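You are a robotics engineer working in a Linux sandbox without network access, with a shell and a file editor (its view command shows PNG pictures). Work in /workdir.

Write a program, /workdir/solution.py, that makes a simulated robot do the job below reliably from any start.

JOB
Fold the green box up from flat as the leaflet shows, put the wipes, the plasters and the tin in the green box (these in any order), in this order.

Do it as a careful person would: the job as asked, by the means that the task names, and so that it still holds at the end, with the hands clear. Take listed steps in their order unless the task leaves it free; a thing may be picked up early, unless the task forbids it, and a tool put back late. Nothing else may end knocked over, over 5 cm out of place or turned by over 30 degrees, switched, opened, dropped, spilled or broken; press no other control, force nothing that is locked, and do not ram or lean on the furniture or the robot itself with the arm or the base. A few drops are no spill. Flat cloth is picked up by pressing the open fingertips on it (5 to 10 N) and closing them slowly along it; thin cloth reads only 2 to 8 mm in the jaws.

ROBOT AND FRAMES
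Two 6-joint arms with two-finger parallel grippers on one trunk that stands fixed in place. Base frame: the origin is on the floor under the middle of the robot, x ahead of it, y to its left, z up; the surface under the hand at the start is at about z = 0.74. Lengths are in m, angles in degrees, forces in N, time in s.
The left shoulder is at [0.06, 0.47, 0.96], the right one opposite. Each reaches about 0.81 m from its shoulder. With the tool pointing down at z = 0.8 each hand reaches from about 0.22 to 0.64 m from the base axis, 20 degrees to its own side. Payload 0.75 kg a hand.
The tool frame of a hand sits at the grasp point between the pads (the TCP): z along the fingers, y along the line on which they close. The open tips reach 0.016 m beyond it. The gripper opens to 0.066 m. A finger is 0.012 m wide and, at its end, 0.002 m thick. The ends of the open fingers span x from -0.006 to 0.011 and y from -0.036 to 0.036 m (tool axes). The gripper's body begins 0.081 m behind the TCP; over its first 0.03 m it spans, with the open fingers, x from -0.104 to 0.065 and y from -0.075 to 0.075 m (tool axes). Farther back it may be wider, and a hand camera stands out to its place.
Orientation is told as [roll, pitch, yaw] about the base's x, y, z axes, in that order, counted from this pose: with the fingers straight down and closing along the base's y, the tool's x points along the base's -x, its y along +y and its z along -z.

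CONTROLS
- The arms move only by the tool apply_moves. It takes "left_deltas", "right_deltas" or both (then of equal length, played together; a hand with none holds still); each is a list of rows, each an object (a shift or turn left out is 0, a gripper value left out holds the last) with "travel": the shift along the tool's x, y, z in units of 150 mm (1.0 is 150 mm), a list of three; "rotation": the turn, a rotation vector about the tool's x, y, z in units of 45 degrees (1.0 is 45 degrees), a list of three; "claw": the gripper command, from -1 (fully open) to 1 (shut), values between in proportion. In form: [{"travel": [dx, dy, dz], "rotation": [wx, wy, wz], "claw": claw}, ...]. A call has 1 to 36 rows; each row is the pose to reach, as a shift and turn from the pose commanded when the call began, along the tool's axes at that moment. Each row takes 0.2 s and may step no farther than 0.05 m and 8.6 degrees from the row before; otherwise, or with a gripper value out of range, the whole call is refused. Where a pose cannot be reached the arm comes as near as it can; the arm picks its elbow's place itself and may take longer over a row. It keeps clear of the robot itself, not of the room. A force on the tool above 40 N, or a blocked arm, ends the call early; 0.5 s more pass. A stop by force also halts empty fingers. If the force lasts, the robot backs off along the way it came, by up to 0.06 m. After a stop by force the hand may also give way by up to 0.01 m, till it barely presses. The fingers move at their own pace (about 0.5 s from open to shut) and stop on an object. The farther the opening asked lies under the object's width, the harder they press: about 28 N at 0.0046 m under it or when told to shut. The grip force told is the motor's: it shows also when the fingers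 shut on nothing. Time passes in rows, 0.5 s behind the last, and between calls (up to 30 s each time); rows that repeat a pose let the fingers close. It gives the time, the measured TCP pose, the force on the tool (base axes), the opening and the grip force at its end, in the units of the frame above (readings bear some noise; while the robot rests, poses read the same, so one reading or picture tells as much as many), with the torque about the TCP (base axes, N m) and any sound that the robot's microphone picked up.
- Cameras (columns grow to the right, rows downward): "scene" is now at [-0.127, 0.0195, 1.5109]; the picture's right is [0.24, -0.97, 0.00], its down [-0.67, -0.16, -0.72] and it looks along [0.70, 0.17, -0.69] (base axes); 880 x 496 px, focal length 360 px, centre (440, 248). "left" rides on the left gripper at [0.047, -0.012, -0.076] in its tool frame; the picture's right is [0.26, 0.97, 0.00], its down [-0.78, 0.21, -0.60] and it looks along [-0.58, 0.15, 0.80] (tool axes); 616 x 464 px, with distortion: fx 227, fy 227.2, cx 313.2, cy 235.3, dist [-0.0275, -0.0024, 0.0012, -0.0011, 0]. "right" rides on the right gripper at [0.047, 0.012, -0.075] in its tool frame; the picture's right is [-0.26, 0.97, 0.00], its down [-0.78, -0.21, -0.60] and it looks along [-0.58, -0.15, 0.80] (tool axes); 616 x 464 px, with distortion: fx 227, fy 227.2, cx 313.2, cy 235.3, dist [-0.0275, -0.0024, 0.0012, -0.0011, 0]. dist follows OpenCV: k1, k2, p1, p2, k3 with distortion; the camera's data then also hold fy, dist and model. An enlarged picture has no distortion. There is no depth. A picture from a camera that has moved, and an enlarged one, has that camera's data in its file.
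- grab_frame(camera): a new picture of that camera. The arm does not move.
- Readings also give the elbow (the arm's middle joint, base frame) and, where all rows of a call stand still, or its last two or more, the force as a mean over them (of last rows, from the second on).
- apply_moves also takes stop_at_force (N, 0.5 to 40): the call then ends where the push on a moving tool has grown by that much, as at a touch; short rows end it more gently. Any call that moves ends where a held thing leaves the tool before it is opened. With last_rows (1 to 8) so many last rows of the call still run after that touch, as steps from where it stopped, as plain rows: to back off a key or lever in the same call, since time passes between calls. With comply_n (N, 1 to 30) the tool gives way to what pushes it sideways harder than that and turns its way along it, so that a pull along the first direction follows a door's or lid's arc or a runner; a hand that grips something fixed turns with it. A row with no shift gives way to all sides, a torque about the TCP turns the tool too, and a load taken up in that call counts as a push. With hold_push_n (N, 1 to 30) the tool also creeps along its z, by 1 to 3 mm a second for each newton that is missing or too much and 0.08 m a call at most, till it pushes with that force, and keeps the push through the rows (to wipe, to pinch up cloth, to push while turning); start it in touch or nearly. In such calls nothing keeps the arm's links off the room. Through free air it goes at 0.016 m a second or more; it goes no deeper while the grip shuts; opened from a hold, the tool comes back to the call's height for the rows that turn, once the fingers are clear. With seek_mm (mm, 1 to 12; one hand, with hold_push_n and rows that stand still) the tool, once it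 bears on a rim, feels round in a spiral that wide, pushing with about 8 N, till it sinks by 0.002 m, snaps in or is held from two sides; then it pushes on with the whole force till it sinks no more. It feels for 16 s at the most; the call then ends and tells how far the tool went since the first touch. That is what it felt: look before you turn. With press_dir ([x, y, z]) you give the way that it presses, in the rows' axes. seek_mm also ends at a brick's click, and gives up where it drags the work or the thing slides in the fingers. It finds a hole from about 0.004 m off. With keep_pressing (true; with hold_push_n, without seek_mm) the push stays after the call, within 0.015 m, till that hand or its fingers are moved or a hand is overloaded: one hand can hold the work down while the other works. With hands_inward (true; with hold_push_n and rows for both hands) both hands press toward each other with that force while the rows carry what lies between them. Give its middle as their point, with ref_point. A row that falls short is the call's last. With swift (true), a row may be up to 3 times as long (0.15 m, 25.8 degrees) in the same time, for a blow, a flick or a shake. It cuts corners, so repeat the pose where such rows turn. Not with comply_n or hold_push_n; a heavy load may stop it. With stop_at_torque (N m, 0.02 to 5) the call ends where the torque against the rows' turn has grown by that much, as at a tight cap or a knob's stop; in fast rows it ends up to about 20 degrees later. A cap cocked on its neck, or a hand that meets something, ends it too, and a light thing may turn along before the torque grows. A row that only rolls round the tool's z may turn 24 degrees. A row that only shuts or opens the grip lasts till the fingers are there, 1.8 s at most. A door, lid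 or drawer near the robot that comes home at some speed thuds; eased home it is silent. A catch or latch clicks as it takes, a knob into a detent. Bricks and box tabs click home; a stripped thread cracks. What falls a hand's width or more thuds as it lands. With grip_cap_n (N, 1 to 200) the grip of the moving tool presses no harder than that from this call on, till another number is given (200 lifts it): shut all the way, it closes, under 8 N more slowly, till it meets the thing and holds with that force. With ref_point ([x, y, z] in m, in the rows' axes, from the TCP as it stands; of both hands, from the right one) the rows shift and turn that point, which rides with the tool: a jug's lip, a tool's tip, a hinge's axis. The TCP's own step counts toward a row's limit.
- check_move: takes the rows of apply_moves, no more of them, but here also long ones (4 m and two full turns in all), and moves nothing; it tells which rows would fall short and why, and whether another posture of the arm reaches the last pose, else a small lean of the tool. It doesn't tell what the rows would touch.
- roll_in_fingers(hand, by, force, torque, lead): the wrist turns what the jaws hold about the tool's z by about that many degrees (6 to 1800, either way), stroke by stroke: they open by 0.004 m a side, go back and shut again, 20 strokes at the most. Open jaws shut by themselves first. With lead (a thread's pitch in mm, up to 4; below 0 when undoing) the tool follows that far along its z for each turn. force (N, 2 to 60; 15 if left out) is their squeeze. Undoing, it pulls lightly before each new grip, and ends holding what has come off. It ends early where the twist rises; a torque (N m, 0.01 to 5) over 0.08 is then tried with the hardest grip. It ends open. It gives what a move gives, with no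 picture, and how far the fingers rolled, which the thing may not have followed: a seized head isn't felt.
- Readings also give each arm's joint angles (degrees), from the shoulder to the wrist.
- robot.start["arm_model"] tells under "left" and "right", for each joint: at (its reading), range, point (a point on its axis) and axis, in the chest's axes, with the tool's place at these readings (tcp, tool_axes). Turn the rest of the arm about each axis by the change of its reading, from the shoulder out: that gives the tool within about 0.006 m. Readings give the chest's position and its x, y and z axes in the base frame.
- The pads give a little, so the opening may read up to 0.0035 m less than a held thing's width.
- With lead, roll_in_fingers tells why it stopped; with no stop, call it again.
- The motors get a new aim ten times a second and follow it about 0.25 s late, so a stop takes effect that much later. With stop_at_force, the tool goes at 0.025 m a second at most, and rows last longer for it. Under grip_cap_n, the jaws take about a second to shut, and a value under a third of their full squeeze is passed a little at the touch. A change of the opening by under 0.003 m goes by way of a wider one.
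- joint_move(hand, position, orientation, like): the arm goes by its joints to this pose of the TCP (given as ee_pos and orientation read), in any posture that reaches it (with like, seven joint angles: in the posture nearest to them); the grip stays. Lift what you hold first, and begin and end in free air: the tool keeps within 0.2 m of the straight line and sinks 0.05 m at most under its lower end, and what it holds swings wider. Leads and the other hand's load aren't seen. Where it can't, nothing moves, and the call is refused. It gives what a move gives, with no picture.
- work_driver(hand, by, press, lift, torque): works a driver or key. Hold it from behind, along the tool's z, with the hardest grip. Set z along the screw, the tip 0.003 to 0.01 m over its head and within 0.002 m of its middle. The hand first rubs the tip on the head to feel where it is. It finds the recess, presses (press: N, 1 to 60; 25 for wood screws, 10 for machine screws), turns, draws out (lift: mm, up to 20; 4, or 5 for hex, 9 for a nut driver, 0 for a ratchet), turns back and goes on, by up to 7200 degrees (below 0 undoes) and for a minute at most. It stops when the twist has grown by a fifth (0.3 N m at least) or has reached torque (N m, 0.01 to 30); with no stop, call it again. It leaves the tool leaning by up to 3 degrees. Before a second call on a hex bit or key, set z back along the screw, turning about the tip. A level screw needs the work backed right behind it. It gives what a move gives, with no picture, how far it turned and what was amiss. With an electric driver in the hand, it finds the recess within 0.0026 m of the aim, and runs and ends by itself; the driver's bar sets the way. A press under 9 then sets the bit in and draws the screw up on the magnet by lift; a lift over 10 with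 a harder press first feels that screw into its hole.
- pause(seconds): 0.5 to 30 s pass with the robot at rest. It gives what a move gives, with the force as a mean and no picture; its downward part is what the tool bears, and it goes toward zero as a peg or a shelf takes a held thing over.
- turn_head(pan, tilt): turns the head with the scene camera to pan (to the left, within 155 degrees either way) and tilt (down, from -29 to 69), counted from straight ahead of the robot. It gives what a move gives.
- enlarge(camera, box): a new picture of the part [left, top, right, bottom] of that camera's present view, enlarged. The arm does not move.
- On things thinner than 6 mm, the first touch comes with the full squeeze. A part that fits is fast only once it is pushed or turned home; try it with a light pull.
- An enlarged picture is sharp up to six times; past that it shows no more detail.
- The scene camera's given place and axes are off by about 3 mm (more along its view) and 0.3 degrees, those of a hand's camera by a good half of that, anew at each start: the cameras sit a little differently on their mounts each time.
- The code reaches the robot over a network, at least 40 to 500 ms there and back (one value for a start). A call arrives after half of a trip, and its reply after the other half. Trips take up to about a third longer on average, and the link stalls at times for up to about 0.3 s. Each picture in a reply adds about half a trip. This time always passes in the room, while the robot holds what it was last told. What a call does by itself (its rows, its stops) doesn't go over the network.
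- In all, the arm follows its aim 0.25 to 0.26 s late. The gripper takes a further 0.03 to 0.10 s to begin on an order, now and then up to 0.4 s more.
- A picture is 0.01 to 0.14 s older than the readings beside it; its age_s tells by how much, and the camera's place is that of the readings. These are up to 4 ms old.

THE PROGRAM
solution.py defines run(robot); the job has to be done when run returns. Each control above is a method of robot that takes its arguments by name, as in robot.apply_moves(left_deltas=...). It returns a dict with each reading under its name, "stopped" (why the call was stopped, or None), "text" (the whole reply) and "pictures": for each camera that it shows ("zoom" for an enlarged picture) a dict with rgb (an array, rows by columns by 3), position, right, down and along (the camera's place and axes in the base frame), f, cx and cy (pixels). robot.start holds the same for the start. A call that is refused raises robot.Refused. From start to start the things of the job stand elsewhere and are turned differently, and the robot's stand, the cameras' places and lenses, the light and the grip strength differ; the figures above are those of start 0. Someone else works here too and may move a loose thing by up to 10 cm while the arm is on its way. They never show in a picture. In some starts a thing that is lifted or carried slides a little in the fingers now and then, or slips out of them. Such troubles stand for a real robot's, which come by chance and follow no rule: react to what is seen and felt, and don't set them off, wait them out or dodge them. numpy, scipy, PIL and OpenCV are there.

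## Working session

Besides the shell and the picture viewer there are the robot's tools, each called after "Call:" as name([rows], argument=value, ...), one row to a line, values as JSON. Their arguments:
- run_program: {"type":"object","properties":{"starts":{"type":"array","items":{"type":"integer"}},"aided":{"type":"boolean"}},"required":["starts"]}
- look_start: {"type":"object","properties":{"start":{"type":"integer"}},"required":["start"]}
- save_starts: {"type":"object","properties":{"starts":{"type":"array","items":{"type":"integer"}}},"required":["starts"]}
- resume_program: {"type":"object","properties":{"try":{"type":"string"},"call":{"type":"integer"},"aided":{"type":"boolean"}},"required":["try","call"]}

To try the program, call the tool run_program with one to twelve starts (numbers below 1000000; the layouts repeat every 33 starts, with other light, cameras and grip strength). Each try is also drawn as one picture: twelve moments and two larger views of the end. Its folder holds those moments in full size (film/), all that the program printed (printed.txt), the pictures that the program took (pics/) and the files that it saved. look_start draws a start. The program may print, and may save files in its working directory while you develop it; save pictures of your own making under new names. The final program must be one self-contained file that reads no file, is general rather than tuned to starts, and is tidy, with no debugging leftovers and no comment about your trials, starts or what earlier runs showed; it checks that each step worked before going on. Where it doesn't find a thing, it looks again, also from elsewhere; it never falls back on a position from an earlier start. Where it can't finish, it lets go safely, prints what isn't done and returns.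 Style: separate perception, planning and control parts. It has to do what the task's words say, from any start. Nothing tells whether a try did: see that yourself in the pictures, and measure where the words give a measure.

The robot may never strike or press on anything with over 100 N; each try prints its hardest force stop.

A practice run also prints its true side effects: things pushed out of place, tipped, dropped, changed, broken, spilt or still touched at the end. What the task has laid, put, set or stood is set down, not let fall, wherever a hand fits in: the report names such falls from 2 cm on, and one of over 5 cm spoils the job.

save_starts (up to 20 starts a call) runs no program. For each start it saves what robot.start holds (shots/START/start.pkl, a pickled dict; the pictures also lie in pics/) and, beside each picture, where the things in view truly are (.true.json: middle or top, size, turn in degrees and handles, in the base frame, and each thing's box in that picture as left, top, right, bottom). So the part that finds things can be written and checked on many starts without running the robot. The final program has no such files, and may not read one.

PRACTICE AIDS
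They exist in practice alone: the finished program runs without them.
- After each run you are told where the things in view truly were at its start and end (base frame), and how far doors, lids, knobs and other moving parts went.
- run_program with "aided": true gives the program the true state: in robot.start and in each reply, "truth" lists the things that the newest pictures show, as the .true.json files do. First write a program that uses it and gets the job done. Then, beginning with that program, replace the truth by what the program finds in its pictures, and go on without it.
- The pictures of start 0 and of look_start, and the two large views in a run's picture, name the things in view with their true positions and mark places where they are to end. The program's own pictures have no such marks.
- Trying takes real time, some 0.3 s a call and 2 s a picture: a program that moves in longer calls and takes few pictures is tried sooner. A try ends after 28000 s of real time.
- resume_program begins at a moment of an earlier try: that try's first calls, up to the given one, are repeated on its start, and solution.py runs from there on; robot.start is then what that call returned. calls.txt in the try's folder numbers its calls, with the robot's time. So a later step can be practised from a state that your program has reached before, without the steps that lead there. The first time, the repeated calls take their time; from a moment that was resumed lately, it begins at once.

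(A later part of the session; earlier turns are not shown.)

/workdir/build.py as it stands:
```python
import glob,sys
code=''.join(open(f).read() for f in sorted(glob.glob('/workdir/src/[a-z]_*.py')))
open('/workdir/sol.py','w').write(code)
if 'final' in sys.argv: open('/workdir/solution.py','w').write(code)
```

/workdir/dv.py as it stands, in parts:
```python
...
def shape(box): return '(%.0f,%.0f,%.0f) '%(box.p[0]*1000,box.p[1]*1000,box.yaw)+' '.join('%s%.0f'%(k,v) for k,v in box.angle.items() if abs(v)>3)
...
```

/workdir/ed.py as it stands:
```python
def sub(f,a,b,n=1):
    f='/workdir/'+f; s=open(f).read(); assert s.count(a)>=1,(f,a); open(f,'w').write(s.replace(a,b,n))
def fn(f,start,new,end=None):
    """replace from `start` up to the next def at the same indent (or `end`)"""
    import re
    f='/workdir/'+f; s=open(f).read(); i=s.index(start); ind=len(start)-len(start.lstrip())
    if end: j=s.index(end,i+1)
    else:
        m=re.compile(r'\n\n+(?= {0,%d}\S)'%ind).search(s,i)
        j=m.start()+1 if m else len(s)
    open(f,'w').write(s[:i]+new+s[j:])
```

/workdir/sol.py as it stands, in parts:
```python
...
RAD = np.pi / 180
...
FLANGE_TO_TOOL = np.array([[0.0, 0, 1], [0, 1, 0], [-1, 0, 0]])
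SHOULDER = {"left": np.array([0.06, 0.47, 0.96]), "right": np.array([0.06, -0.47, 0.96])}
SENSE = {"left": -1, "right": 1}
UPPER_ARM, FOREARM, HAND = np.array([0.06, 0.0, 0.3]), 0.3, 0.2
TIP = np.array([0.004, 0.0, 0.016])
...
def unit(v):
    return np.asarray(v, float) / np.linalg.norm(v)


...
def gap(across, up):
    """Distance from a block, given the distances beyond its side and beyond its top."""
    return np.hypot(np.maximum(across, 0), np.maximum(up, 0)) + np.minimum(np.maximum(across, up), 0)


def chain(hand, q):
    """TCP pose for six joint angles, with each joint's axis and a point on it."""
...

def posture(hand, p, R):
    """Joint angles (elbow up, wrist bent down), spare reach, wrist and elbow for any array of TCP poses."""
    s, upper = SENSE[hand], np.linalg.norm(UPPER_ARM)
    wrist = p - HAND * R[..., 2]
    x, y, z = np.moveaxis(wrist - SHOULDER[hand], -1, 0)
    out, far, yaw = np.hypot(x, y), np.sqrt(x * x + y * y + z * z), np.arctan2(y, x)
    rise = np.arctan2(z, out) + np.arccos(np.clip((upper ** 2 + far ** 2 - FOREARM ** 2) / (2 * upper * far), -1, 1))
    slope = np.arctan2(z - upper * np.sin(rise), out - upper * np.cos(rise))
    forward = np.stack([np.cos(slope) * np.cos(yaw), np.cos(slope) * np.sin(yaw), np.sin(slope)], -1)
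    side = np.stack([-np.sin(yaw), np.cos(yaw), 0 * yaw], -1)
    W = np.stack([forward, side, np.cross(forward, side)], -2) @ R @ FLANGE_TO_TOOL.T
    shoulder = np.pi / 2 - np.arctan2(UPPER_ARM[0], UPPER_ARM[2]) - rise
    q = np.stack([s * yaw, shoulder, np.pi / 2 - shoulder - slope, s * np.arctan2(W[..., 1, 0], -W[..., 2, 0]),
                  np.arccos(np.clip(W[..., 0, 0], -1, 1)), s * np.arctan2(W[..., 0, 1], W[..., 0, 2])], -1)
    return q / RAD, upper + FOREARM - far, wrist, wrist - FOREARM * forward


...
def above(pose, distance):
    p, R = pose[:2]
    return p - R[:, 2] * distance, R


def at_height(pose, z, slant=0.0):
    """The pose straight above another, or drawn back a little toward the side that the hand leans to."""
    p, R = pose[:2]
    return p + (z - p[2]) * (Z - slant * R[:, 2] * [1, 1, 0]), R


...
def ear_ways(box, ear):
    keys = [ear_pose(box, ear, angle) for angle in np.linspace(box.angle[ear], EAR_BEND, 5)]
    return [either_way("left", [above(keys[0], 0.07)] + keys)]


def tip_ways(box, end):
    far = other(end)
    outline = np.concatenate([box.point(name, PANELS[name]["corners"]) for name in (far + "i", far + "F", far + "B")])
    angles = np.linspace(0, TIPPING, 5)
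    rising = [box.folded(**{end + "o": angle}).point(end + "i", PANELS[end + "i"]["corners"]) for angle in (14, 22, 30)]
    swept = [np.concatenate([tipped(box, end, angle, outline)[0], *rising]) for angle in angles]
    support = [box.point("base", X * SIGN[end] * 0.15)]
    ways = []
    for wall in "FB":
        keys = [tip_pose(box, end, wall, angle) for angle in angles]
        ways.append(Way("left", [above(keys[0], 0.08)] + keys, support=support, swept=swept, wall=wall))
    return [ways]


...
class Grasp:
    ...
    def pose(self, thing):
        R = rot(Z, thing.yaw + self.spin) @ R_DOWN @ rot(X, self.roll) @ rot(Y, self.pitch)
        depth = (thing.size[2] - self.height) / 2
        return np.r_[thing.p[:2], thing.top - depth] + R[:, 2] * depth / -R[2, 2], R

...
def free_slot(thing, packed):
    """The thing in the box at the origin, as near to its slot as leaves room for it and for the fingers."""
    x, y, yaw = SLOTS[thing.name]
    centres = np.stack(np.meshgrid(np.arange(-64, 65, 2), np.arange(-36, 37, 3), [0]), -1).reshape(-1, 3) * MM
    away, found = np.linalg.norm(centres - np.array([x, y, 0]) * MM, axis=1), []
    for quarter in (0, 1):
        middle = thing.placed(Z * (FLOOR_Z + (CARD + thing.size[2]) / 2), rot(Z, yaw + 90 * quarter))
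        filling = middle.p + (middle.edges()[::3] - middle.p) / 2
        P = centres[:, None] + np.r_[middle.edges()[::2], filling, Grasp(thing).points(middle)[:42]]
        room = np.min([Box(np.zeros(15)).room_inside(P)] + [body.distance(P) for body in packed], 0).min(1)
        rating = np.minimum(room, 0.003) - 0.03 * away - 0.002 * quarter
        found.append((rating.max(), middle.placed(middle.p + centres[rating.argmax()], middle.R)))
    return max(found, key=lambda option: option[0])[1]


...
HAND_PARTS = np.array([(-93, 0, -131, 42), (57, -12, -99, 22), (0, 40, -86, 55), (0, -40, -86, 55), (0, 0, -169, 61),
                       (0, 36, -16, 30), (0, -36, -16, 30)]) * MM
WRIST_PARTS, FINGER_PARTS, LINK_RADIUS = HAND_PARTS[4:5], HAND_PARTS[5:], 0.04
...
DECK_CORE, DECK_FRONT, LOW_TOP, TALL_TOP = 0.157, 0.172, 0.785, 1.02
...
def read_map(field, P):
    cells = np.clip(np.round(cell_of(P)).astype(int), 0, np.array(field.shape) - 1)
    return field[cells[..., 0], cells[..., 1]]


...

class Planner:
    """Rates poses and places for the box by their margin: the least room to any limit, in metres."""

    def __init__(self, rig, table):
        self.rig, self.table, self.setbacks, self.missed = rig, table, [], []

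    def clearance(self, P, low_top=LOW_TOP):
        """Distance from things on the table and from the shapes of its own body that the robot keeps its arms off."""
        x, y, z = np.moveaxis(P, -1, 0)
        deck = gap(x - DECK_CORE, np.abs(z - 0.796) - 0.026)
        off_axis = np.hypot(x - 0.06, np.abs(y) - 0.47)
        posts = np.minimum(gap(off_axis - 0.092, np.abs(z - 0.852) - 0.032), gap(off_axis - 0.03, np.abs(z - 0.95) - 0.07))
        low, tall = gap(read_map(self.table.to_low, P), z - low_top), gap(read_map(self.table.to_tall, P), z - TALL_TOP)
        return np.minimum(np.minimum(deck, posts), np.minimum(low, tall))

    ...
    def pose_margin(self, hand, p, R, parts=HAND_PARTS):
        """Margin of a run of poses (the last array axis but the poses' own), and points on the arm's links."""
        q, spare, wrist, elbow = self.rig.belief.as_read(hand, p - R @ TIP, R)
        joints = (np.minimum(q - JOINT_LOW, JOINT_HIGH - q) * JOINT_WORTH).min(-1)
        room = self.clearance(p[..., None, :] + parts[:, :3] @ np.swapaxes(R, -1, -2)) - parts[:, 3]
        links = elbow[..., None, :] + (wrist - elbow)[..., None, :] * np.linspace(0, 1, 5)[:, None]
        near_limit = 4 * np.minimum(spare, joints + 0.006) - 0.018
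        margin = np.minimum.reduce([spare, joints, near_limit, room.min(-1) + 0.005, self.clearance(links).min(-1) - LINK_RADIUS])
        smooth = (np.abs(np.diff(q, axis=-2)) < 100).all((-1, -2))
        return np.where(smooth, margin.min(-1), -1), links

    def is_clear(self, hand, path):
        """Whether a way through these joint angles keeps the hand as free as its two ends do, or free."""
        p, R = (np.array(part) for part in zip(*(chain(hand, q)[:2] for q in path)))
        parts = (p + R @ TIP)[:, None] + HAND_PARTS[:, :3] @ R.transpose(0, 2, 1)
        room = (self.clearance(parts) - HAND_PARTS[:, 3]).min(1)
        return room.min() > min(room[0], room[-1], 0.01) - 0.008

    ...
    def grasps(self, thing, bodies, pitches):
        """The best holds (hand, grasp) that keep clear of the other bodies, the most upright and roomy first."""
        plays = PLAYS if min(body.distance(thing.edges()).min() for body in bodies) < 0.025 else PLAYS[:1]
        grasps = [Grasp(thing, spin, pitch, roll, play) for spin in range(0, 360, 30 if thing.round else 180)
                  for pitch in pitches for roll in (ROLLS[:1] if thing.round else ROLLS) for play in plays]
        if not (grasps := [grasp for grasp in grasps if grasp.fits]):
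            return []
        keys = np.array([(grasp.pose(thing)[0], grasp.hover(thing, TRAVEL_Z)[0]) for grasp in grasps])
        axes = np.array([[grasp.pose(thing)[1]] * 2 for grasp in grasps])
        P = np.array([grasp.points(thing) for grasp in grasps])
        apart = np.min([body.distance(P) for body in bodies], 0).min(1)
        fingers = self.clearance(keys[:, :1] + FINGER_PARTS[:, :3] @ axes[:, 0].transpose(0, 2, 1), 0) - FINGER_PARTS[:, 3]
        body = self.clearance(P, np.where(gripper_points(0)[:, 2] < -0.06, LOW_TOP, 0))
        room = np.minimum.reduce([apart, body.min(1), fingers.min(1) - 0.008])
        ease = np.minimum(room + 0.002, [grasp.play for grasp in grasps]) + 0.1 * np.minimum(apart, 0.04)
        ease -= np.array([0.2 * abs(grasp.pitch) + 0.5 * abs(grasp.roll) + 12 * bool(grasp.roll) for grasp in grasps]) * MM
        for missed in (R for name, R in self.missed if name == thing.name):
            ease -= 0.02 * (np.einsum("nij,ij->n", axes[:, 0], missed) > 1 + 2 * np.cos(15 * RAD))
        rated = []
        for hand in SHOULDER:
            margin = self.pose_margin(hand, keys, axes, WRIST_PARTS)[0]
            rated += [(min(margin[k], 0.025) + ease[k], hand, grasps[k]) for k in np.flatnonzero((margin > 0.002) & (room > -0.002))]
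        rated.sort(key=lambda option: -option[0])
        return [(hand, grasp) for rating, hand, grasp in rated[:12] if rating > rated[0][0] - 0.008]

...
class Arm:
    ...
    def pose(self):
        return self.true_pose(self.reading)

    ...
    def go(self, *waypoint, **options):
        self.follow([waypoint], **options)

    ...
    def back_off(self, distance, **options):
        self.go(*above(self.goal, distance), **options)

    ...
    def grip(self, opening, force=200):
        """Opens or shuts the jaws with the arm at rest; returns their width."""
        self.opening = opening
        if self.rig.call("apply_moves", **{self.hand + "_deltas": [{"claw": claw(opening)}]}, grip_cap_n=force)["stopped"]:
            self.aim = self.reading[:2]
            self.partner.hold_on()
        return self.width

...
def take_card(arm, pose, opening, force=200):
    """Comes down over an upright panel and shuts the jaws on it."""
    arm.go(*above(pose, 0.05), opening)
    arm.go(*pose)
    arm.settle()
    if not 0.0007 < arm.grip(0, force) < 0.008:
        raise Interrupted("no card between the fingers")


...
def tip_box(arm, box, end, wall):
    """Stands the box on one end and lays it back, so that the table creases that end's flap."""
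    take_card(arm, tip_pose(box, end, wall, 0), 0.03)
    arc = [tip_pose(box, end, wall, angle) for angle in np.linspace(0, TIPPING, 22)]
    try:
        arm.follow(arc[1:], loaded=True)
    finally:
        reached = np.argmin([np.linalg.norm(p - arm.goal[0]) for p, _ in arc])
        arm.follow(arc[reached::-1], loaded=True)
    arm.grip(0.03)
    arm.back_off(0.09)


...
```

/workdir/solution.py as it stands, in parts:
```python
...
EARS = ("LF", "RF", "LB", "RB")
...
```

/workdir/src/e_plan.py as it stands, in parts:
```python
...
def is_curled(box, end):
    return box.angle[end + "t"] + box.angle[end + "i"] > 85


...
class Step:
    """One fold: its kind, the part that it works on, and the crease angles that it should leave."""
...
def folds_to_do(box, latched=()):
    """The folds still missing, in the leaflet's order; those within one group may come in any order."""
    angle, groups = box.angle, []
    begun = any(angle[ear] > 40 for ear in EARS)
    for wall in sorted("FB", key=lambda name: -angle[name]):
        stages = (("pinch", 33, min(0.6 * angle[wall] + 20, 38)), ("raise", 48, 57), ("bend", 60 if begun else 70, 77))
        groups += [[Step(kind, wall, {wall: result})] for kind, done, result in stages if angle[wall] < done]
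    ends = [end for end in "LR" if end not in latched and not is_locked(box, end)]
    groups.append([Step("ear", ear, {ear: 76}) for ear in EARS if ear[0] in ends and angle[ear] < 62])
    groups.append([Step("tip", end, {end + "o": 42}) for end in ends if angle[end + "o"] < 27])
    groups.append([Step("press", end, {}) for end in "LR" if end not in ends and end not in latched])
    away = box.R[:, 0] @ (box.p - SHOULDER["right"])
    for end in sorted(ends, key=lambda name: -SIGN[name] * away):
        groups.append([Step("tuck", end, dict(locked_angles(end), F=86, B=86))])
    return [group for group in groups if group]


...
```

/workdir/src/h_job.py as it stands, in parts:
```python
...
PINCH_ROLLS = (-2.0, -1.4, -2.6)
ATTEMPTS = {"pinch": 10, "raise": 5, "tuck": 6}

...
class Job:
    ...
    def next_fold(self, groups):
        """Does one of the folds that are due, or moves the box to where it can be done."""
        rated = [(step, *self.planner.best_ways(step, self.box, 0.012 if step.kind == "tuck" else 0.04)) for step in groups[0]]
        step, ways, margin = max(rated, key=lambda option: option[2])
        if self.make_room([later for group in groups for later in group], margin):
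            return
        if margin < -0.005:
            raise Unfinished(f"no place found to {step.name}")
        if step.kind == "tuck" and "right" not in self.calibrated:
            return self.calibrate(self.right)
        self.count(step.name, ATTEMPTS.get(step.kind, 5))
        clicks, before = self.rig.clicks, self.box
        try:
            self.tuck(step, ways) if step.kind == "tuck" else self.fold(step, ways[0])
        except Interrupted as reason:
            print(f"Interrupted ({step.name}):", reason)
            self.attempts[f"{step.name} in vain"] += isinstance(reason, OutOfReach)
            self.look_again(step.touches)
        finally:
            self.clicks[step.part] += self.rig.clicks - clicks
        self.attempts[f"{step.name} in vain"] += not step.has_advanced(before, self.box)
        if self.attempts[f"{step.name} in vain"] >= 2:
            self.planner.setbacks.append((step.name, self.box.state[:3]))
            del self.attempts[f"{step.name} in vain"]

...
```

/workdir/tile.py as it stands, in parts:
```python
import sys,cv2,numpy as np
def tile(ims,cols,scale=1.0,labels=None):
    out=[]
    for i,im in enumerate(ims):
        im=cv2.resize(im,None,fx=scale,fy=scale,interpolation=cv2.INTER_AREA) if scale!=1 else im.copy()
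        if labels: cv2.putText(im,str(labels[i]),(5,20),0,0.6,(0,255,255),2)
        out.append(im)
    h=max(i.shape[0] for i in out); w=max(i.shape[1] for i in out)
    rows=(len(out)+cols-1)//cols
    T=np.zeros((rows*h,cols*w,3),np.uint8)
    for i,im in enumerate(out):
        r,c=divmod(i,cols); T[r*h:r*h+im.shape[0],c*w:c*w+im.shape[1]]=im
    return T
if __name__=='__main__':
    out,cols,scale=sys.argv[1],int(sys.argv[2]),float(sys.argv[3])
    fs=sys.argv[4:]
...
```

```bash
cd /workdir; cat > e1.py <<'E'
from ed import *
sub('src/a_geo.py','''def posture(hand, p, R):''','''def tool_poses(hand, q):
    """TCP poses for any array of joint angles."""
    def turned(a, b, angle):
        return a * np.cos(angle) + b * np.sin(angle), b * np.cos(angle) - a * np.sin(angle)

    s, angles = SENSE[hand], np.moveaxis(q * RAD, -1, 0)[..., None]
    x, y = turned(X, Y, s * angles[0])
    z, x = turned(Z, x, angles[1])
    elbow = SHOULDER[hand] + UPPER_ARM[0] * x + UPPER_ARM[2] * z
    z, x = turned(z, x, angles[2] - np.pi / 2)
    wrist = elbow + FOREARM * x
    y, z = turned(y, z, s * angles[3])
    z, x = turned(z, x, angles[4])
    y, z = turned(y, z, s * angles[5])
    return wrist + HAND * x, np.stack([x, y, z], -1) @ FLANGE_TO_TOOL


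def posture(hand, p, R):''')
sub('src/e_plan.py','''def at_height(''','''def lifted(pose, distance):
    """The pose drawn upward within the plane between the jaws."""
    p, R = pose[:2]
    return p + unit(Z - R[:, 1] * R[2, 1]) * distance, R


def at_height(''')
sub('src/e_plan.py','''[above(keys[0], 0.08)] + keys, support''','''[lifted(keys[0], 0.08)] + keys, support''')
sub('src/e_plan.py','''[above(keys[0], 0.07)] + keys)]''','''[lifted(keys[0], 0.07)] + keys)]''')
sub('src/g_ctl.py','''    arm.go(*above(pose, 0.05), opening)
    arm.go(*pose)''','''    arm.go(*lifted(pose, 0.05), opening)
    arm.go(*pose)''')
sub('src/g_ctl.py','''    arm.grip(0.03)
    arm.back_off(0.09)''','''    arm.grip(0.03)
    arm.go(*lifted(arm.goal, 0.09))''')
sub('src/e_plan.py','''class Planner:''','''def body_clearance(P):
    """Distance from the shapes of its own body that the robot keeps its arms off."""
    x, y, z = np.moveaxis(P, -1, 0)
    deck = gap(x - DECK_CORE, np.abs(z - 0.796) - 0.026)
    off_axis = np.hypot(x - 0.06, np.abs(y) - 0.47)
    posts = np.minimum(gap(off_axis - 0.092, np.abs(z - 0.852) - 0.032), gap(off_axis - 0.03, np.abs(z - 0.95) - 0.07))
    return np.minimum(deck, posts)


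def centres(parts, p, R):
    """The centres of some of the hand's parts, for any array of poses."""
    return p[..., None, :] + parts[:, :3] @ np.swapaxes(R, -1, -2)


class Planner:''')
fn('src/e_plan.py','''    def clearance(''','''    def table_clearance(self, P, low_top=LOW_TOP):
        """Distance from the things that stand on the table."""
        z = P[..., 2]
        return np.minimum(gap(read_map(self.table.to_low, P), z - low_top), gap(read_map(self.table.to_tall, P), z - TALL_TOP))

    def clearance(self, P, low_top=LOW_TOP):
        return np.minimum(body_clearance(P), self.table_clearance(P, low_top))
''')
sub('src/e_plan.py','''        room = self.clearance(p[..., None, :] + parts[:, :3] @ np.swapaxes(R, -1, -2)) - parts[:, 3]
''','''        read_p, read_R = tool_poses(hand, q)
        room = np.minimum(self.table_clearance(centres(parts, p, R)) + 0.005,
                          body_clearance(centres(parts, read_p + read_R @ TIP, read_R)) + 0.002) - parts[:, 3]
''')
sub('src/e_plan.py','room.min(-1) + 0.005, self','room.min(-1), self')
sub('src/e_plan.py','''        p, R = (np.array(part) for part in zip(*(chain(hand, q)[:2] for q in path)))
        parts = (p + R @ TIP)[:, None] + HAND_PARTS[:, :3] @ R.transpose(0, 2, 1)
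        room = (self.clearance(parts) - HAND_PARTS[:, 3]).min(1)''','''        p, R = tool_poses(hand, np.array(path))
        room = (self.clearance(centres(HAND_PARTS, p + R @ TIP, R)) - HAND_PARTS[:, 3]).min(1)''')
sub('src/e_plan.py','''self.clearance(keys[:, :1] + FINGER_PARTS[:, :3] @ axes[:, 0].transpose(0, 2, 1), 0)''','''self.clearance(centres(FINGER_PARTS, keys[:, 0], axes[:, 0]), 0)''')
sub('src/e_plan.py','''    centres = np.stack(np.meshgrid(np.arange(-64''','''    places = np.stack(np.meshgrid(np.arange(-64''')
sub('src/e_plan.py','np.linalg.norm(centres - ','np.linalg.norm(places - ')
sub('src/e_plan.py','P = centres[:, None]','P = places[:, None]')
sub('src/e_plan.py','middle.p + centres[rating','middle.p + places[rating')
E
python3 e1.py; python3 build.py; python3 - <<'E'
from sol import *
q=np.random.uniform(-90,90,(4,6))
for h in SHOULDER:
    p,R=tool_poses(h,q); print(max(np.abs(p[k]-chain(h,q[k])[0]).max()+np.abs(R[k]-chain(h,q[k])[1]).max() for k in range(4)))
E
grep -n "centres" sol.py | cut -c1-140; cat t2.py
(python3 t2.py $(seq 0 16) > v/p1.txt 2>&1 & python3 t2.py $(seq 17 32) > v/p2.txt 2>&1; wait); grep '!\|NOROUTE\|Trace' v/p1.txt v/p2.txt; cat v/p1.txt v/p2.txt | sed 's/tuR.*//; s/tuL.*//' | cut -c1-200
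```

```text
4.440892098500626e-16
4.440892098500626e-16
1126:def centres(parts, p, R):
1127:    """The centres of some of the hand's parts, for any array of poses."""
1153:        room = np.minimum(self.table_clearance(centres(parts, p, R)) + 0.005,
1154:                          body_clearance(centres(parts, read_p + read_R @ TIP, read_R)) + 0.002) - parts[:, 3]
1164:        room = (self.clearance(centres(HAND_PARTS, p + R @ TIP, R)) - HAND_PARTS[:, 3]).min(1)
1208:        fingers = self.clearance(centres(FINGER_PARTS, keys[:, 0], axes[:, 0]), 0) - FINGER_PARTS[:, 3]
from tv import *
import sys,os
class Fake:
    def __init__(s,r): s.start=r
for i in map(int,sys.argv[1:]):
    st=shots_start(i); pic=Picture(st['pictures']['scene'],'scene'); T=shots_truth(i); box=true_box(T); job=Job(Fake(st))
    P=job.planner=Planner(job.rig,TableMap(pic,box)); out=[]; t=time.time(); moved=False; latched=[]
    def move(steps):
        way,path,mm=P.relocation(box,steps)
        if way is None: out.append('NOROUTE'); return box
        out.append('>%s(%.2f,%.2f,%.0f m%.0f)'%(list(way.options.values())[0],*path[-1],mm*1000)); return box.moved(path[-1])
    for k in range(40):
        groups=folds_to_do(box,latched)
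        if not groups: break
        rated=[(P.best_ways(s,box)[1],s) for s in groups[0]]; m,s=max(rated,key=lambda a:a[0])
        if m<ENOUGH and not moved: box=move([s for gr in groups for s in gr]); moved=True; continue
        moved=False
        if s.kind in('tip','tuck') or m<ENOUGH: out.append('%s%s%s'%(s.kind[:2],s.part+(str(P.best_ways(s,box,.012)[0][1].options['lean']) if s.kind=='tuck' else ''),'!%.0f'%(m*1000) if m<ENOUGH else ''))
        box=box.folded(**s.result)
        if s.kind=='press': latched.append(s.part)
    if 'g' in os.environ.get('ONLY',''): out=[]
    for n in GOODS: job.outside[n]=Thing(n,np.array(GOODS[n])*MM,np.array(T[n]['centre']),rot(Z,T[n]['yaw']))
    for n in GOODS:
        for k in range(2):
            job.rig.belief.x[BOX]=box.state; s=job.packing(n)
            if not s.ways(box)[0]: out.append('NOGRASP '+n); break
            (w,),m=P.best_ways(s,box,WANTED)
            steps=[s]+[o for o in (job.packing(o) for o in job.outside if o!=n) if o.ways(box)[0]]
            if (m if job.inside else min(P.best_ways(o,box)[1] for o in steps))<ENOUGH and not k: box=move(steps); continue
            g=w.options['grasp']; p,R=g.pose(s.thing); pm=P.pose_margin(w.hand,p[None],R[None],HAND_PARTS[4:5])[0]
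            out.append('%s:%s s%d p%d r%d m%.0f/%.0f (%.0f,%.0f)'%(n[0],w.hand[0],g.spin,g.pitch,g.roll,pm*1000,m*1000,*s.slot.p[:2]*1000)); job.note(s.slot.carried(ORIGIN,frame_of(box))); break
    print(i,'%.0fs'%(time.time()-t),' '.join(out),flush=True)
0 7s >0(0.36,0.45,-45 m18) >F(0.36,0.39,-60 m30) >F(0.39,0.33,30 m37) >F(0.32,0.36,-45 m33) >F(0.30,0.38,75 m13) tiL >F(0.27,0.21,90 m25) tiR 
1 7s >0(0.37,0.36,-53 m19) >F(0.31,0.25,97 m32) >F(0.38,0.21,37 m25) >B(0.31,0.30,-53 m24) >B(0.35,0.22,-98 m13) tiL >F(0.29,0.16,-263 m25) tiR 
2 8s >0(0.36,0.34,-63 m19) >F(0.37,0.23,72 m27) >F(0.37,0.19,267 m22) tiL >F(0.42,0.20,252 m27) tiR >F(0.34,0.11,267 m41) 
3 8s >0(0.40,0.28,-67 m23) >B(0.29,0.18,-82 m35) tiL >B(0.38,0.16,-277 m40) tiR >F(0.34,0.16,-262 m42) 
4 5s >0(0.38,0.26,-75 m25) >F(0.36,0.16,-105 m25) tiL >F(0.41,0.22,-105 m29) tiR >B(0.32,0.14,-90 m41) 
5 5s >0(0.37,0.23,-82 m25) >F(0.34,0.21,-112 m41) >F(0.34,0.04,-142 m25) tiL >F(0.43,0.21,-112 m21) tiR >B(0.29,0.10,-97 m39) 
6 9s >-65(0.44,0.12,-92 m23) >F(0.50,0.24,-47 m30) >B(0.51,0.16,118 m36) >B(0.48,0.17,58 m41) tiL >B(0.47,0.08,73 m41) tiR 
7 10s >F(0.41,0.28,-5 m26) >B(0.51,0.15,55 m24) tiL tiR >B(0.47,0.12,70 m45) 
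8 6s >0(0.41,0.29,-63 m27) >F(0.38,0.20,-108 m36) tiL >F(0.44,0.26,-108 m41) tiR >F(0.35,0.17,-93 m40) 
9 6s >F(0.37,0.12,-105 m32) tiL >B(0.38,0.09,-285 m39) tiR 
10 9s >-65(0.42,0.16,-125 m31) >0(0.36,0.14,-125 m31) >F(0.39,0.16,-80 m29) >B(0.48,0.19,55 m24) tiL tiR >B(0.42,0.14,55 m49) 
11 5s >0(0.40,0.29,-65 m25) >F(0.34,0.26,-65 m30) tiL >B(0.40,0.21,-275 m39) tiR >F(0.33,0.18,-275 m41) 
12 8s >0(0.40,0.30,-68 m27) tiL >F(0.45,0.31,-98 m41) tiR >F(0.34,0.19,-113 m45) 
13 8s >0(0.36,0.24,-13 m23) >F(0.33,0.15,32 m34) >F(0.41,0.19,-88 m33) tiL >F(0.42,0.18,-268 m41) tiR >F(0.35,0.12,-268 m45) 
14 9s >0(0.38,0.20,-57 m39) >F(0.35,0.14,18 m32) >F(0.38,0.12,-102 m43) tiL >B(0.38,0.12,-282 m43) tiR >F(0.33,0.11,-267 m41) 
15 7s >0(0.47,0.25,-83 m30) >F(0.41,0.22,-158 m24) >B(0.49,0.16,-308 m32) tiR tiL >B(0.47,0.12,-293 m42) 
16 5s >0(0.37,0.37,-21 m19) >F(0.37,0.25,69 m22) >F(0.36,0.29,99 m44) >B(0.43,0.23,69 m21) tiL >B(0.39,0.22,84 m30) tiR >F(0.31,0.14,84 m47) 
17 6s >0(0.36,0.35,-59 m33) >F(0.39,0.33,46 m32) tiL >F(0.29,0.20,91 m40) tiR 
18 10s >0(0.37,0.24,-81 m22) >B(0.30,0.21,-81 m38) tiL >B(0.43,0.26,-111 m36) tiR >F(0.34,0.17,-96 m45) 
19 9s >0(0.39,0.18,-80 m35) >B(0.30,0.18,-80 m40) >B(0.37,0.15,-95 m34) tiL >F(0.39,0.14,-275 m44) tiR >F(0.33,0.08,-275 m48) 
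20 5s >0(0.39,0.30,-8 m23) >B(0.30,0.21,-83 m42) tiL >B(0.45,0.24,-113 m39) tiR >F(0.34,0.17,-98 m48) 
21 7s >0(0.39,0.22,-77 m26) >B(0.31,0.20,-77 m35) tiL >B(0.43,0.23,-107 m41) tiR >B(0.34,0.16,-92 m41) 
22 7s >0(0.37,0.29,-31 m22) >F(0.39,0.23,-76 m26) >B(0.30,0.19,-91 m39) >B(0.46,0.16,59 m26) tiL >B(0.39,0.14,89 m33) tiR >B(0.37,0.08,44 m35) 
23 8s >0(0.38,0.19,-71 m34) >B(0.31,0.19,-101 m42) >B(0.38,0.12,-101 m42) tiL >B(0.38,0.12,-281 m42) tiR >F(0.34,0.09,-266 m44) 
24 7s >0(0.39,0.17,-72 m25) >F(0.35,0.16,-42 m34) >F(0.33,-0.00,-147 m23) tiL >F(0.39,0.11,-267 m29) tiR >F(0.30,0.05,-267 m37) 
25 8s >0(0.41,0.30,-53 m22) tiL >F(0.44,0.28,-98 m39) tiR >F(0.35,0.18,-98 m46) 
26 8s >0(0.38,0.31,-33 m27) >F(0.39,0.17,-78 m32) >B(0.30,0.17,-78 m30) tiL >B(0.41,0.17,-273 m44) tiR >F(0.38,0.13,-258 m41) 
27 4s >0(0.37,0.38,-29 m23) >F(0.37,0.26,76 m23) >F(0.40,0.26,76 m28) tiL >F(0.30,0.17,91 m30) tiR 
28 8s >0(0.38,0.21,-64 m39) >F(0.34,0.16,-139 m34) >F(0.40,0.18,-94 m38) tiL >F(0.40,0.16,-274 m40) tiR >F(0.37,0.12,-259 m41) 
29 7s >0(0.38,0.31,-21 m29) >F(0.39,0.21,-96 m24) >B(0.29,0.18,-81 m25) tiL >B(0.44,0.22,-111 m40) tiR >B(0.33,0.16,-81 m40) 
30 8s >0(0.37,0.23,-39 m23) >F(0.37,0.15,-84 m26) >B(0.28,0.15,-84 m27) tiL >B(0.39,0.14,-279 m44) tiR >F(0.34,0.11,-264 m43) 
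31 5s >0(0.36,0.45,-59 m26) >F(0.38,0.35,46 m22) >B(0.30,0.36,-74 m40) >B(0.27,0.29,-89 m22) tiL >B(0.36,0.35,-239 m29) tiR >F(0.30,0.21,-284 m32) 
32 7s >0(0.37,0.30,-26 m23) >F(0.37,0.21,-86 m23) >B(0.28,0.17,-86 m26) tiL >B(0.37,0.17,-281 m37) tiR >F(0.31,0.14,-266 m42) 
```

```bash
cd /workdir; awk '$2>690 && $2<1240 && ($4=="enlarge"||$4=="grab_frame"||$4=="joint_move"||$4=="turn_head")' runs/101_start2994/calls.txt | awk '{printf "%s:%s:%s ",$1,$2,substr($4,1,1)}'; echo; ls runs/101_start2994/pics/*.png | xargs -n1 basename | sed 's/.png//' | tr '\n' ' ' | cut -c1-3000
```

```text
433:690.4:e 434:690.7:g 436:694.8:e 437:695.1:g 441:700.9:e 442:701.2:g 443:701.6:g 463:729.4:e 464:729.8:g 465:730.3:g 467:734.9:e 468:735.2:g 469:735.6:g 501:791.4:j 502:791.6:e 503:792.0:g 504:792.3:g 507:803.0:e 508:803.4:g 509:803.8:g 526:826.2:e 527:826.5:g 528:826.9:g 530:830.9:e 531:831.3:g 532:831.7:g 553:864.4:j 555:870.1:j 556:871.4:t 557:871.6:g 558:872.1:e 560:877.0:g 562:887.0:e 563:887.3:g 573:901.3:j 574:902.6:t 575:902.8:g 576:903.3:e 578:908.7:g 580:914.8:e 581:915.2:g 593:931.4:j 594:932.6:t 595:932.8:g 596:933.3:e 598:939.1:g 600:944.3:e 601:944.7:g 610:955.9:e 611:956.3:g 614:967.5:e 615:967.9:g 616:968.2:g 634:991.8:e 635:992.2:g 636:992.6:g 657:1026.0:j 659:1031.8:j 660:1033.0:t 661:1033.2:g 662:1033.7:e 664:1038.6:g 667:1049.6:e 668:1050.0:g 669:1050.3:g 687:1073.3:e 688:1073.6:g 689:1074.0:g 711:1107.8:j 712:1108.0:e 713:1108.4:g 714:1108.8:g 716:1121.7:j 718:1126.3:e 719:1126.7:g 727:1136.0:e 728:1136.4:g 731:1147.8:e 732:1148.2:g 733:1148.6:g 751:1171.3:e 752:1171.7:g 753:1172.0:g 755:1176.0:e 756:1176.4:g 757:1176.8:g 775:1202.2:j 776:1202.5:e 777:1202.8:g 778:1203.2:g 780:1216.0:j 782:1220.8:e 783:1221.2:g 792:1237.8:e 793:1238.2:g 
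000_left 000_right 000_scene 005_scene 006_zoom 008_zoom 009_left 012_zoom 013_left 016_zoom 017_left 019_zoom 020_left 023_zoom 024_left 043_zoom 044_left 048_zoom 049_left 063_zoom 064_left 068_zoom 069_left 087_zoom 088_left 092_zoom 093_left 1001_zoom 1002_right 1003_right 1006_zoom 1007_scene 1008_zoom 1009_scene 1010_zoom 1011_scene 1012_zoom 1013_zoom 118_scene 119_zoom 121_left 123_zoom 124_left 140_zoom 141_left 144_zoom 145_left 154_zoom 155_left 159_zoom 160_left 167_zoom 168_left 171_zoom 172_left 183_zoom 184_left 187_zoom 188_left 203_zoom 204_left 207_zoom 208_left 221_zoom 222_left 226_zoom 227_left 243_zoom 244_left 247_zoom 248_left 265_zoom 266_left 269_zoom 270_left 280_zoom 281_left 284_zoom 285_left 295_zoom 296_left 299_zoom 300_left 309_zoom 310_left 313_zoom 314_left 322_zoom 323_left 327_zoom 328_left 336_zoom 337_left 340_zoom 341_left 349_zoom 350_left 352_zoom 353_left 361_zoom 362_left 364_zoom 365_left 376_zoom 377_left 379_zoom 380_left 389_zoom 390_left 392_zoom 393_left 405_scene 406_zoom 408_left 410_zoom 411_left 418_zoom 419_left 421_zoom 422_left 431_zoom 432_left 435_zoom 436_left 446_zoom 447_left 449_zoom 450_left 459_zoom 460_left 464_zoom 465_left 472_zoom 473_left 477_zoom 478_right 480_zoom 481_right 483_zoom 484_right 487_zoom 488_right 492_zoom 493_left 494_right 514_zoom 515_left 516_right 519_zoom 520_left 521_right 555_zoom 556_left 557_right 560_zoom 561_left 562_right 580_zoom 581_left 582_right 584_zoom 585_left 586_right 612_scene 613_zoom 615_left 617_zoom 618_left 630_scene 631_zoom 633_left 635_zoom 636_left 650_scene 651_zoom 653_left 655_zoom 656_left 665_zoom 666_left 669_zoom 670_left 671_right 690_zoom 691_left 692_right 717_scene 718_zoom 720_left 723_zoom 724_left 725_right 743_zoom 744_left 745_right 769_zoom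 770_left 771_right 775_zoom 776_left 784_zoom 785_left 789_zoom 790_left 791_right 809_zoom 810_left 811_right 813_zoom 814_left 815_right 834_zoom 835_left 836_right 841_zoom 842_left 851_zoom 852_left 855_zoom 856_left 857_right 865_zoom 866_left 867_right 894_zoom 895_left 896_right 901_zoom 902_scene 903_zoom 904_scene 905_zoom 906_scene 907_zoom 908_zoom 909_scene 910_zoom 914_right 916_right 924_zoom 925_right 926_right 936_zoom 937_right 938_right 939_scene 940_zoom 943_right 945_right 946_zoom 948_scene 949_zoom 952_right 954_right 962_zoom 963_right 964_right 973_zoom 974_right 975_right 976_scene 977_zoom 980_right 982_right 990_zoom 991_right 992_right 
```

```bash
cd /workdir; P=runs/101_start2994/pics; python3 - <<'E'
import cv2
from tile import tile
P='runs/101_start2994/pics/'
n=[492,514,519,555,560,580,584,613,631,651,690,718,743,769,809,834]
ims=[]
for k in n:
    im=cv2.imread(P+'%d_zoom.png'%k); h,w=im.shape[:2]; im=im[h//8:h-h//8,w//4:w-w//4]; ims.append(cv2.resize(im,(440,372)))
cv2.imwrite('v/a.png',tile(ims,4,1,n))
E
```

```text
(no output)
```

View /workdir/v/a.png

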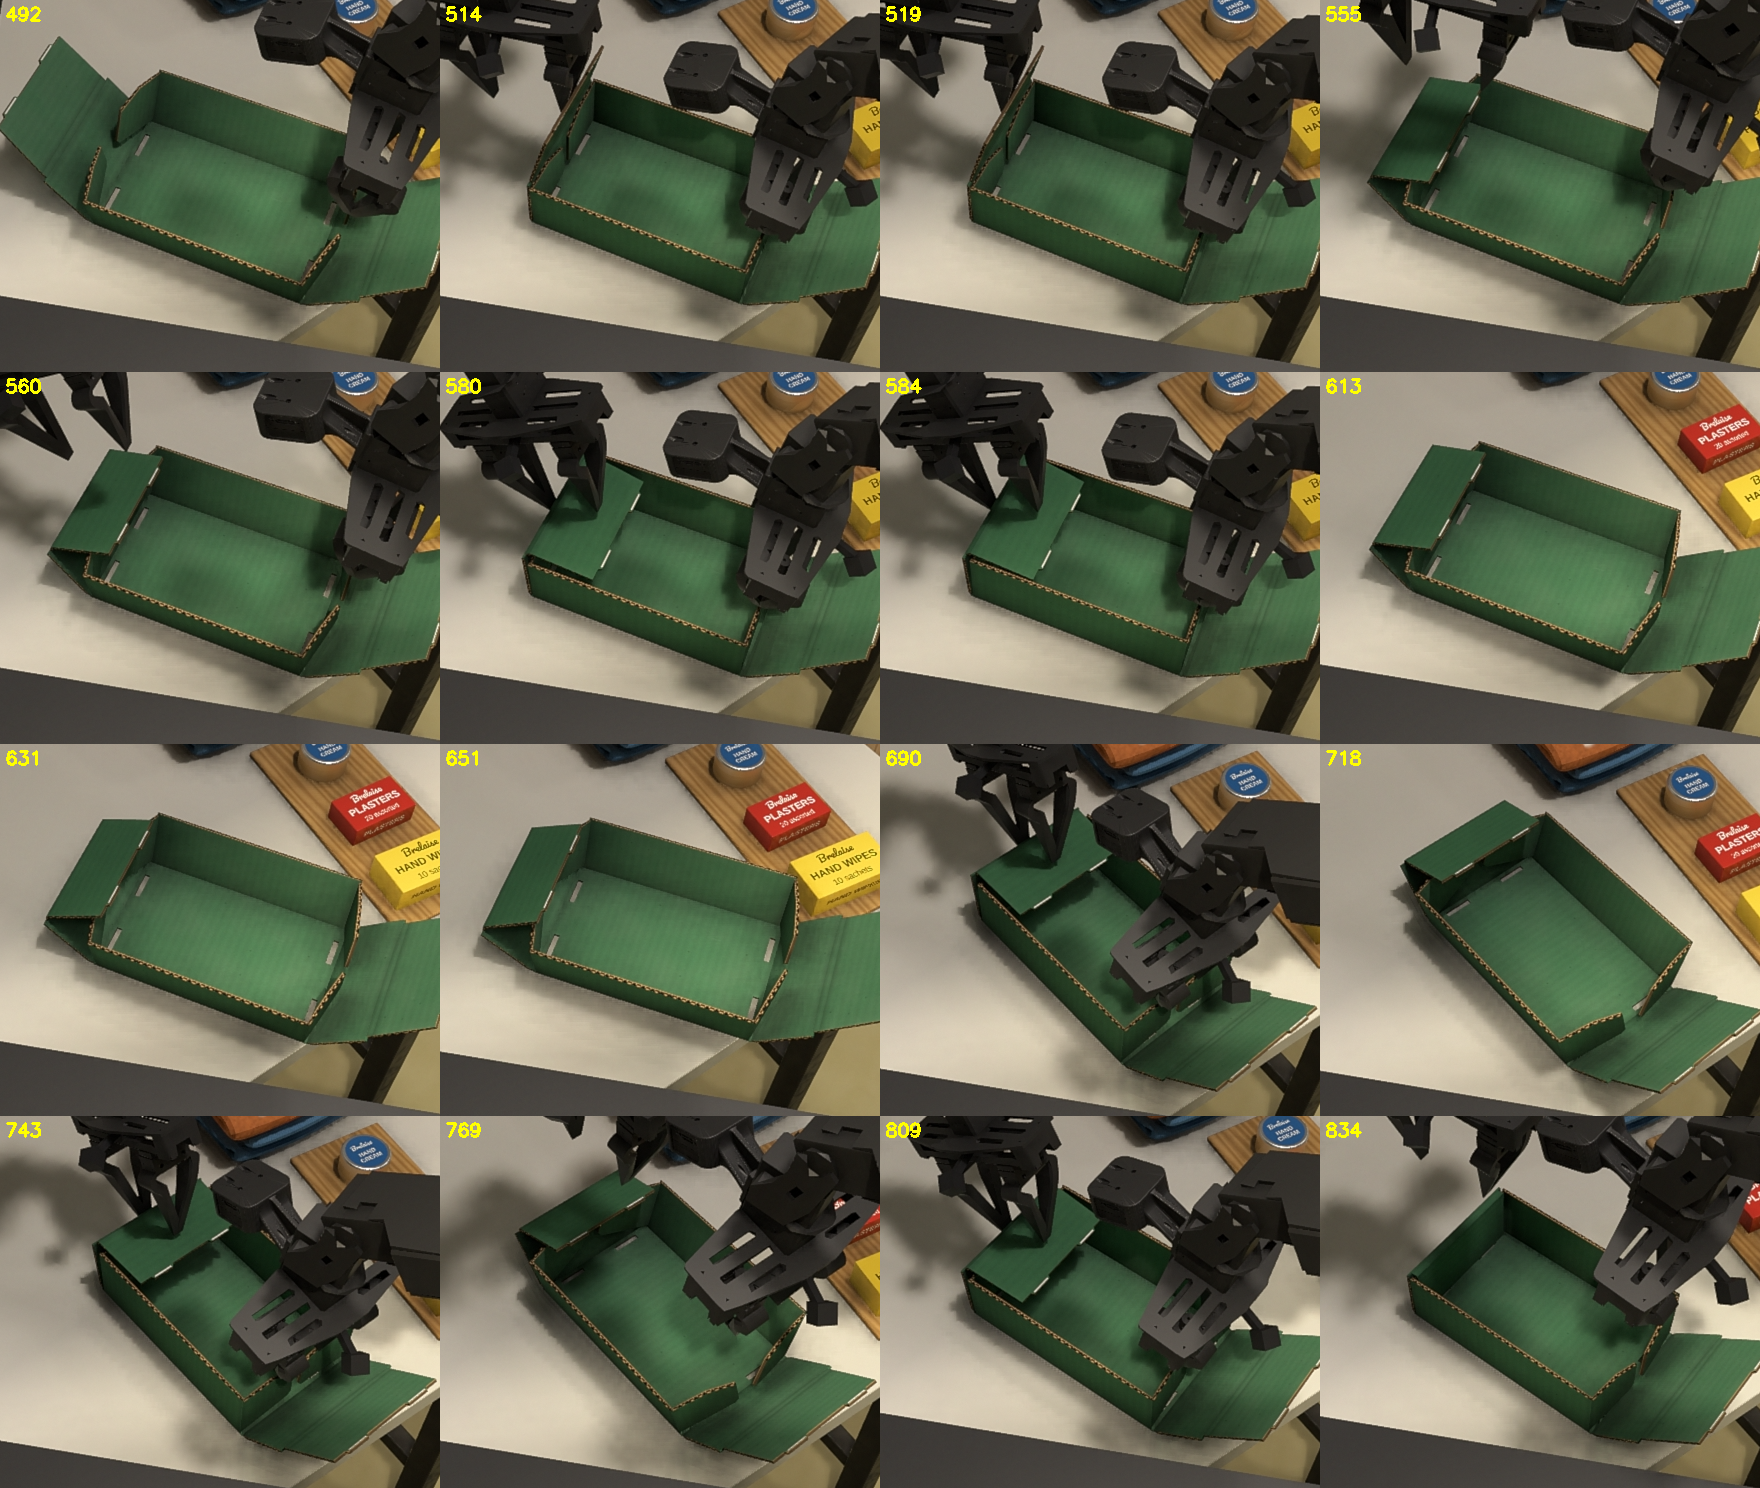

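```bash
cd /workdir; awk '$2>628 && $2<684' runs/101_start2995/calls.txt | awk '{printf "%s:%s:%s ",$1,$2,substr($4,1,1)}'; echo;  awk '$2>782 && $2<858' runs/101_start2990/calls.txt | awk '{printf "%s:%s:%s ",$1,$2,substr($4,1,1)}'; echo; for s in 2995 2990; do ls runs/101_start$s/pics/*.png | xargs -n1 basename | sed 's/.png//' | sort -n | tail -75 | head -45 | tr '\n' ' '; echo; done; for f in runs/09[479]*/printed.txt runs/09[479]*/log.txt; do grep -c "s  tuck" $f; done 2>/dev/null | grep -v '^0' | sort | uniq -c; grep -h "left the tool" runs/09[479]*/log.txt | cut -c1-110 | sort -k2 | grep Interr
```

```text
466:628.9:a 467:629.0:e 468:629.1:g 469:629.2:g 470:629.3:e 471:632.3:a 472:633.1:a 473:633.1:g 474:634.4:a 475:634.4:g 476:635.2:a 477:636.0:a 478:636.8:a 479:637.9:a 480:639.3:a 481:641.7:a 482:642.7:a 483:643.6:a 484:644.6:a 485:645.4:a 486:646.3:a 487:652.3:a 488:653.1:j 489:654.2:t 490:654.2:g 491:654.4:e 492:657.6:a 493:657.7:g 494:657.9:g 495:658.0:e 496:661.2:a 497:662.0:a 498:662.0:g 499:663.2:a 500:663.3:g 501:664.1:a 502:664.9:a 503:665.6:a 504:666.8:a 505:668.4:a 506:670.5:a 507:673.6:a 508:673.6:e 509:673.7:g 510:673.9:g 511:674.7:a 512:675.5:a 513:676.9:a 514:677.6:a 515:679.4:a 516:680.4:a 517:682.9:a 518:683.0:e 519:683.1:g 520:683.2:g 521:683.4:g 522:683.5:e 
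487:783.1:a 488:783.4:e 489:783.9:g 490:784.4:g 491:784.8:e 492:788.0:a 493:789.0:a 494:789.3:g 495:790.8:a 496:791.1:g 497:792.2:a 498:793.6:a 499:795.4:a 500:798.5:a 501:799.7:a 502:800.9:a 503:802.2:a 504:803.1:a 505:804.3:a 506:810.1:a 507:811.2:j 508:812.4:t 509:812.7:g 510:813.3:e 511:817.2:a 512:817.5:g 513:818.0:g 514:818.5:e 515:821.5:a 516:822.5:a 517:822.8:g 518:824.3:a 519:824.6:g 520:825.1:e 521:826.6:a 522:826.9:g 523:827.4:e 524:831.0:a 525:831.9:a 526:832.2:g 527:833.8:a 528:834.1:g 529:835.3:a 530:836.3:a 531:837.5:a 532:838.9:a 533:840.5:a 534:842.9:a 535:845.1:a 536:845.4:e 537:845.8:g 538:846.3:g 539:847.5:a 540:849.2:a 541:850.2:a 542:852.2:a 543:853.8:a 544:856.6:a 545:856.9:e 546:857.4:g 547:857.9:g 
484_right 490_zoom 491_scene 492_zoom 493_scene 494_zoom 495_scene 496_zoom 497_zoom 498_zoom 499_scene 500_zoom 502_zoom 503_left 512_zoom 513_left 514_scene 515_zoom 518_left 520_left 535_scene 536_zoom 538_left 539_scene 540_zoom 543_left 545_left 553_zoom 554_left 555_left 563_zoom 564_left 565_left 566_scene 567_zoom 570_left 572_left 578_zoom 579_left 580_left 588_zoom 589_left 590_left 591_zoom 592_scene 
477_left 479_right 510_zoom 511_left 512_right 517_zoom 518_scene 519_zoom 520_scene 521_zoom 522_scene 523_zoom 524_zoom 525_scene 526_zoom 529_zoom 530_left 539_zoom 540_left 541_scene 542_zoom 545_left 547_left 560_scene 561_zoom 563_left 564_scene 565_zoom 568_left 570_left 571_zoom 573_scene 574_zoom 577_left 579_left 587_zoom 588_left 589_left 596_zoom 597_left 598_left 599_scene 600_zoom 603_left 605_left 
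      1 1
     23 2
      2 3
Interrupted (pack the wipes): stopped in row 8 (right hand): the held thing left the tool; the commanded pose 
```

```bash
cd /workdir; cat > e1.py <<'E'
from ed import *
sub('src/e_plan.py','''    groups.append([Step("ear", ear, {ear: 76}) for ear in EARS if ear[0] in ends and angle[ear] < 62])
''','''    bare = [ear for ear in EARS if ear[0] in ends and not is_curled(box, ear[0])]
    groups.append([Step("ear", ear, {ear: 76}) for ear in bare if angle[ear] < 62])
''')
sub('src/h_job.py','''ATTEMPTS = {"pinch": 10, "raise": 5, "tuck": 6}''','''ATTEMPTS = {"pinch": 12, "raise": 6, "bend": 6, "ear": 6, "tip": 8, "tuck": 8, "press": 5}''')
sub('src/h_job.py','ATTEMPTS.get(step.kind, 5)','ATTEMPTS[step.kind]')
E
python3 e1.py; python3 build.py final; python3 -c "import solution; print('ok')"; cp solution.py keep/sol_102.py
```

```text
ok
```

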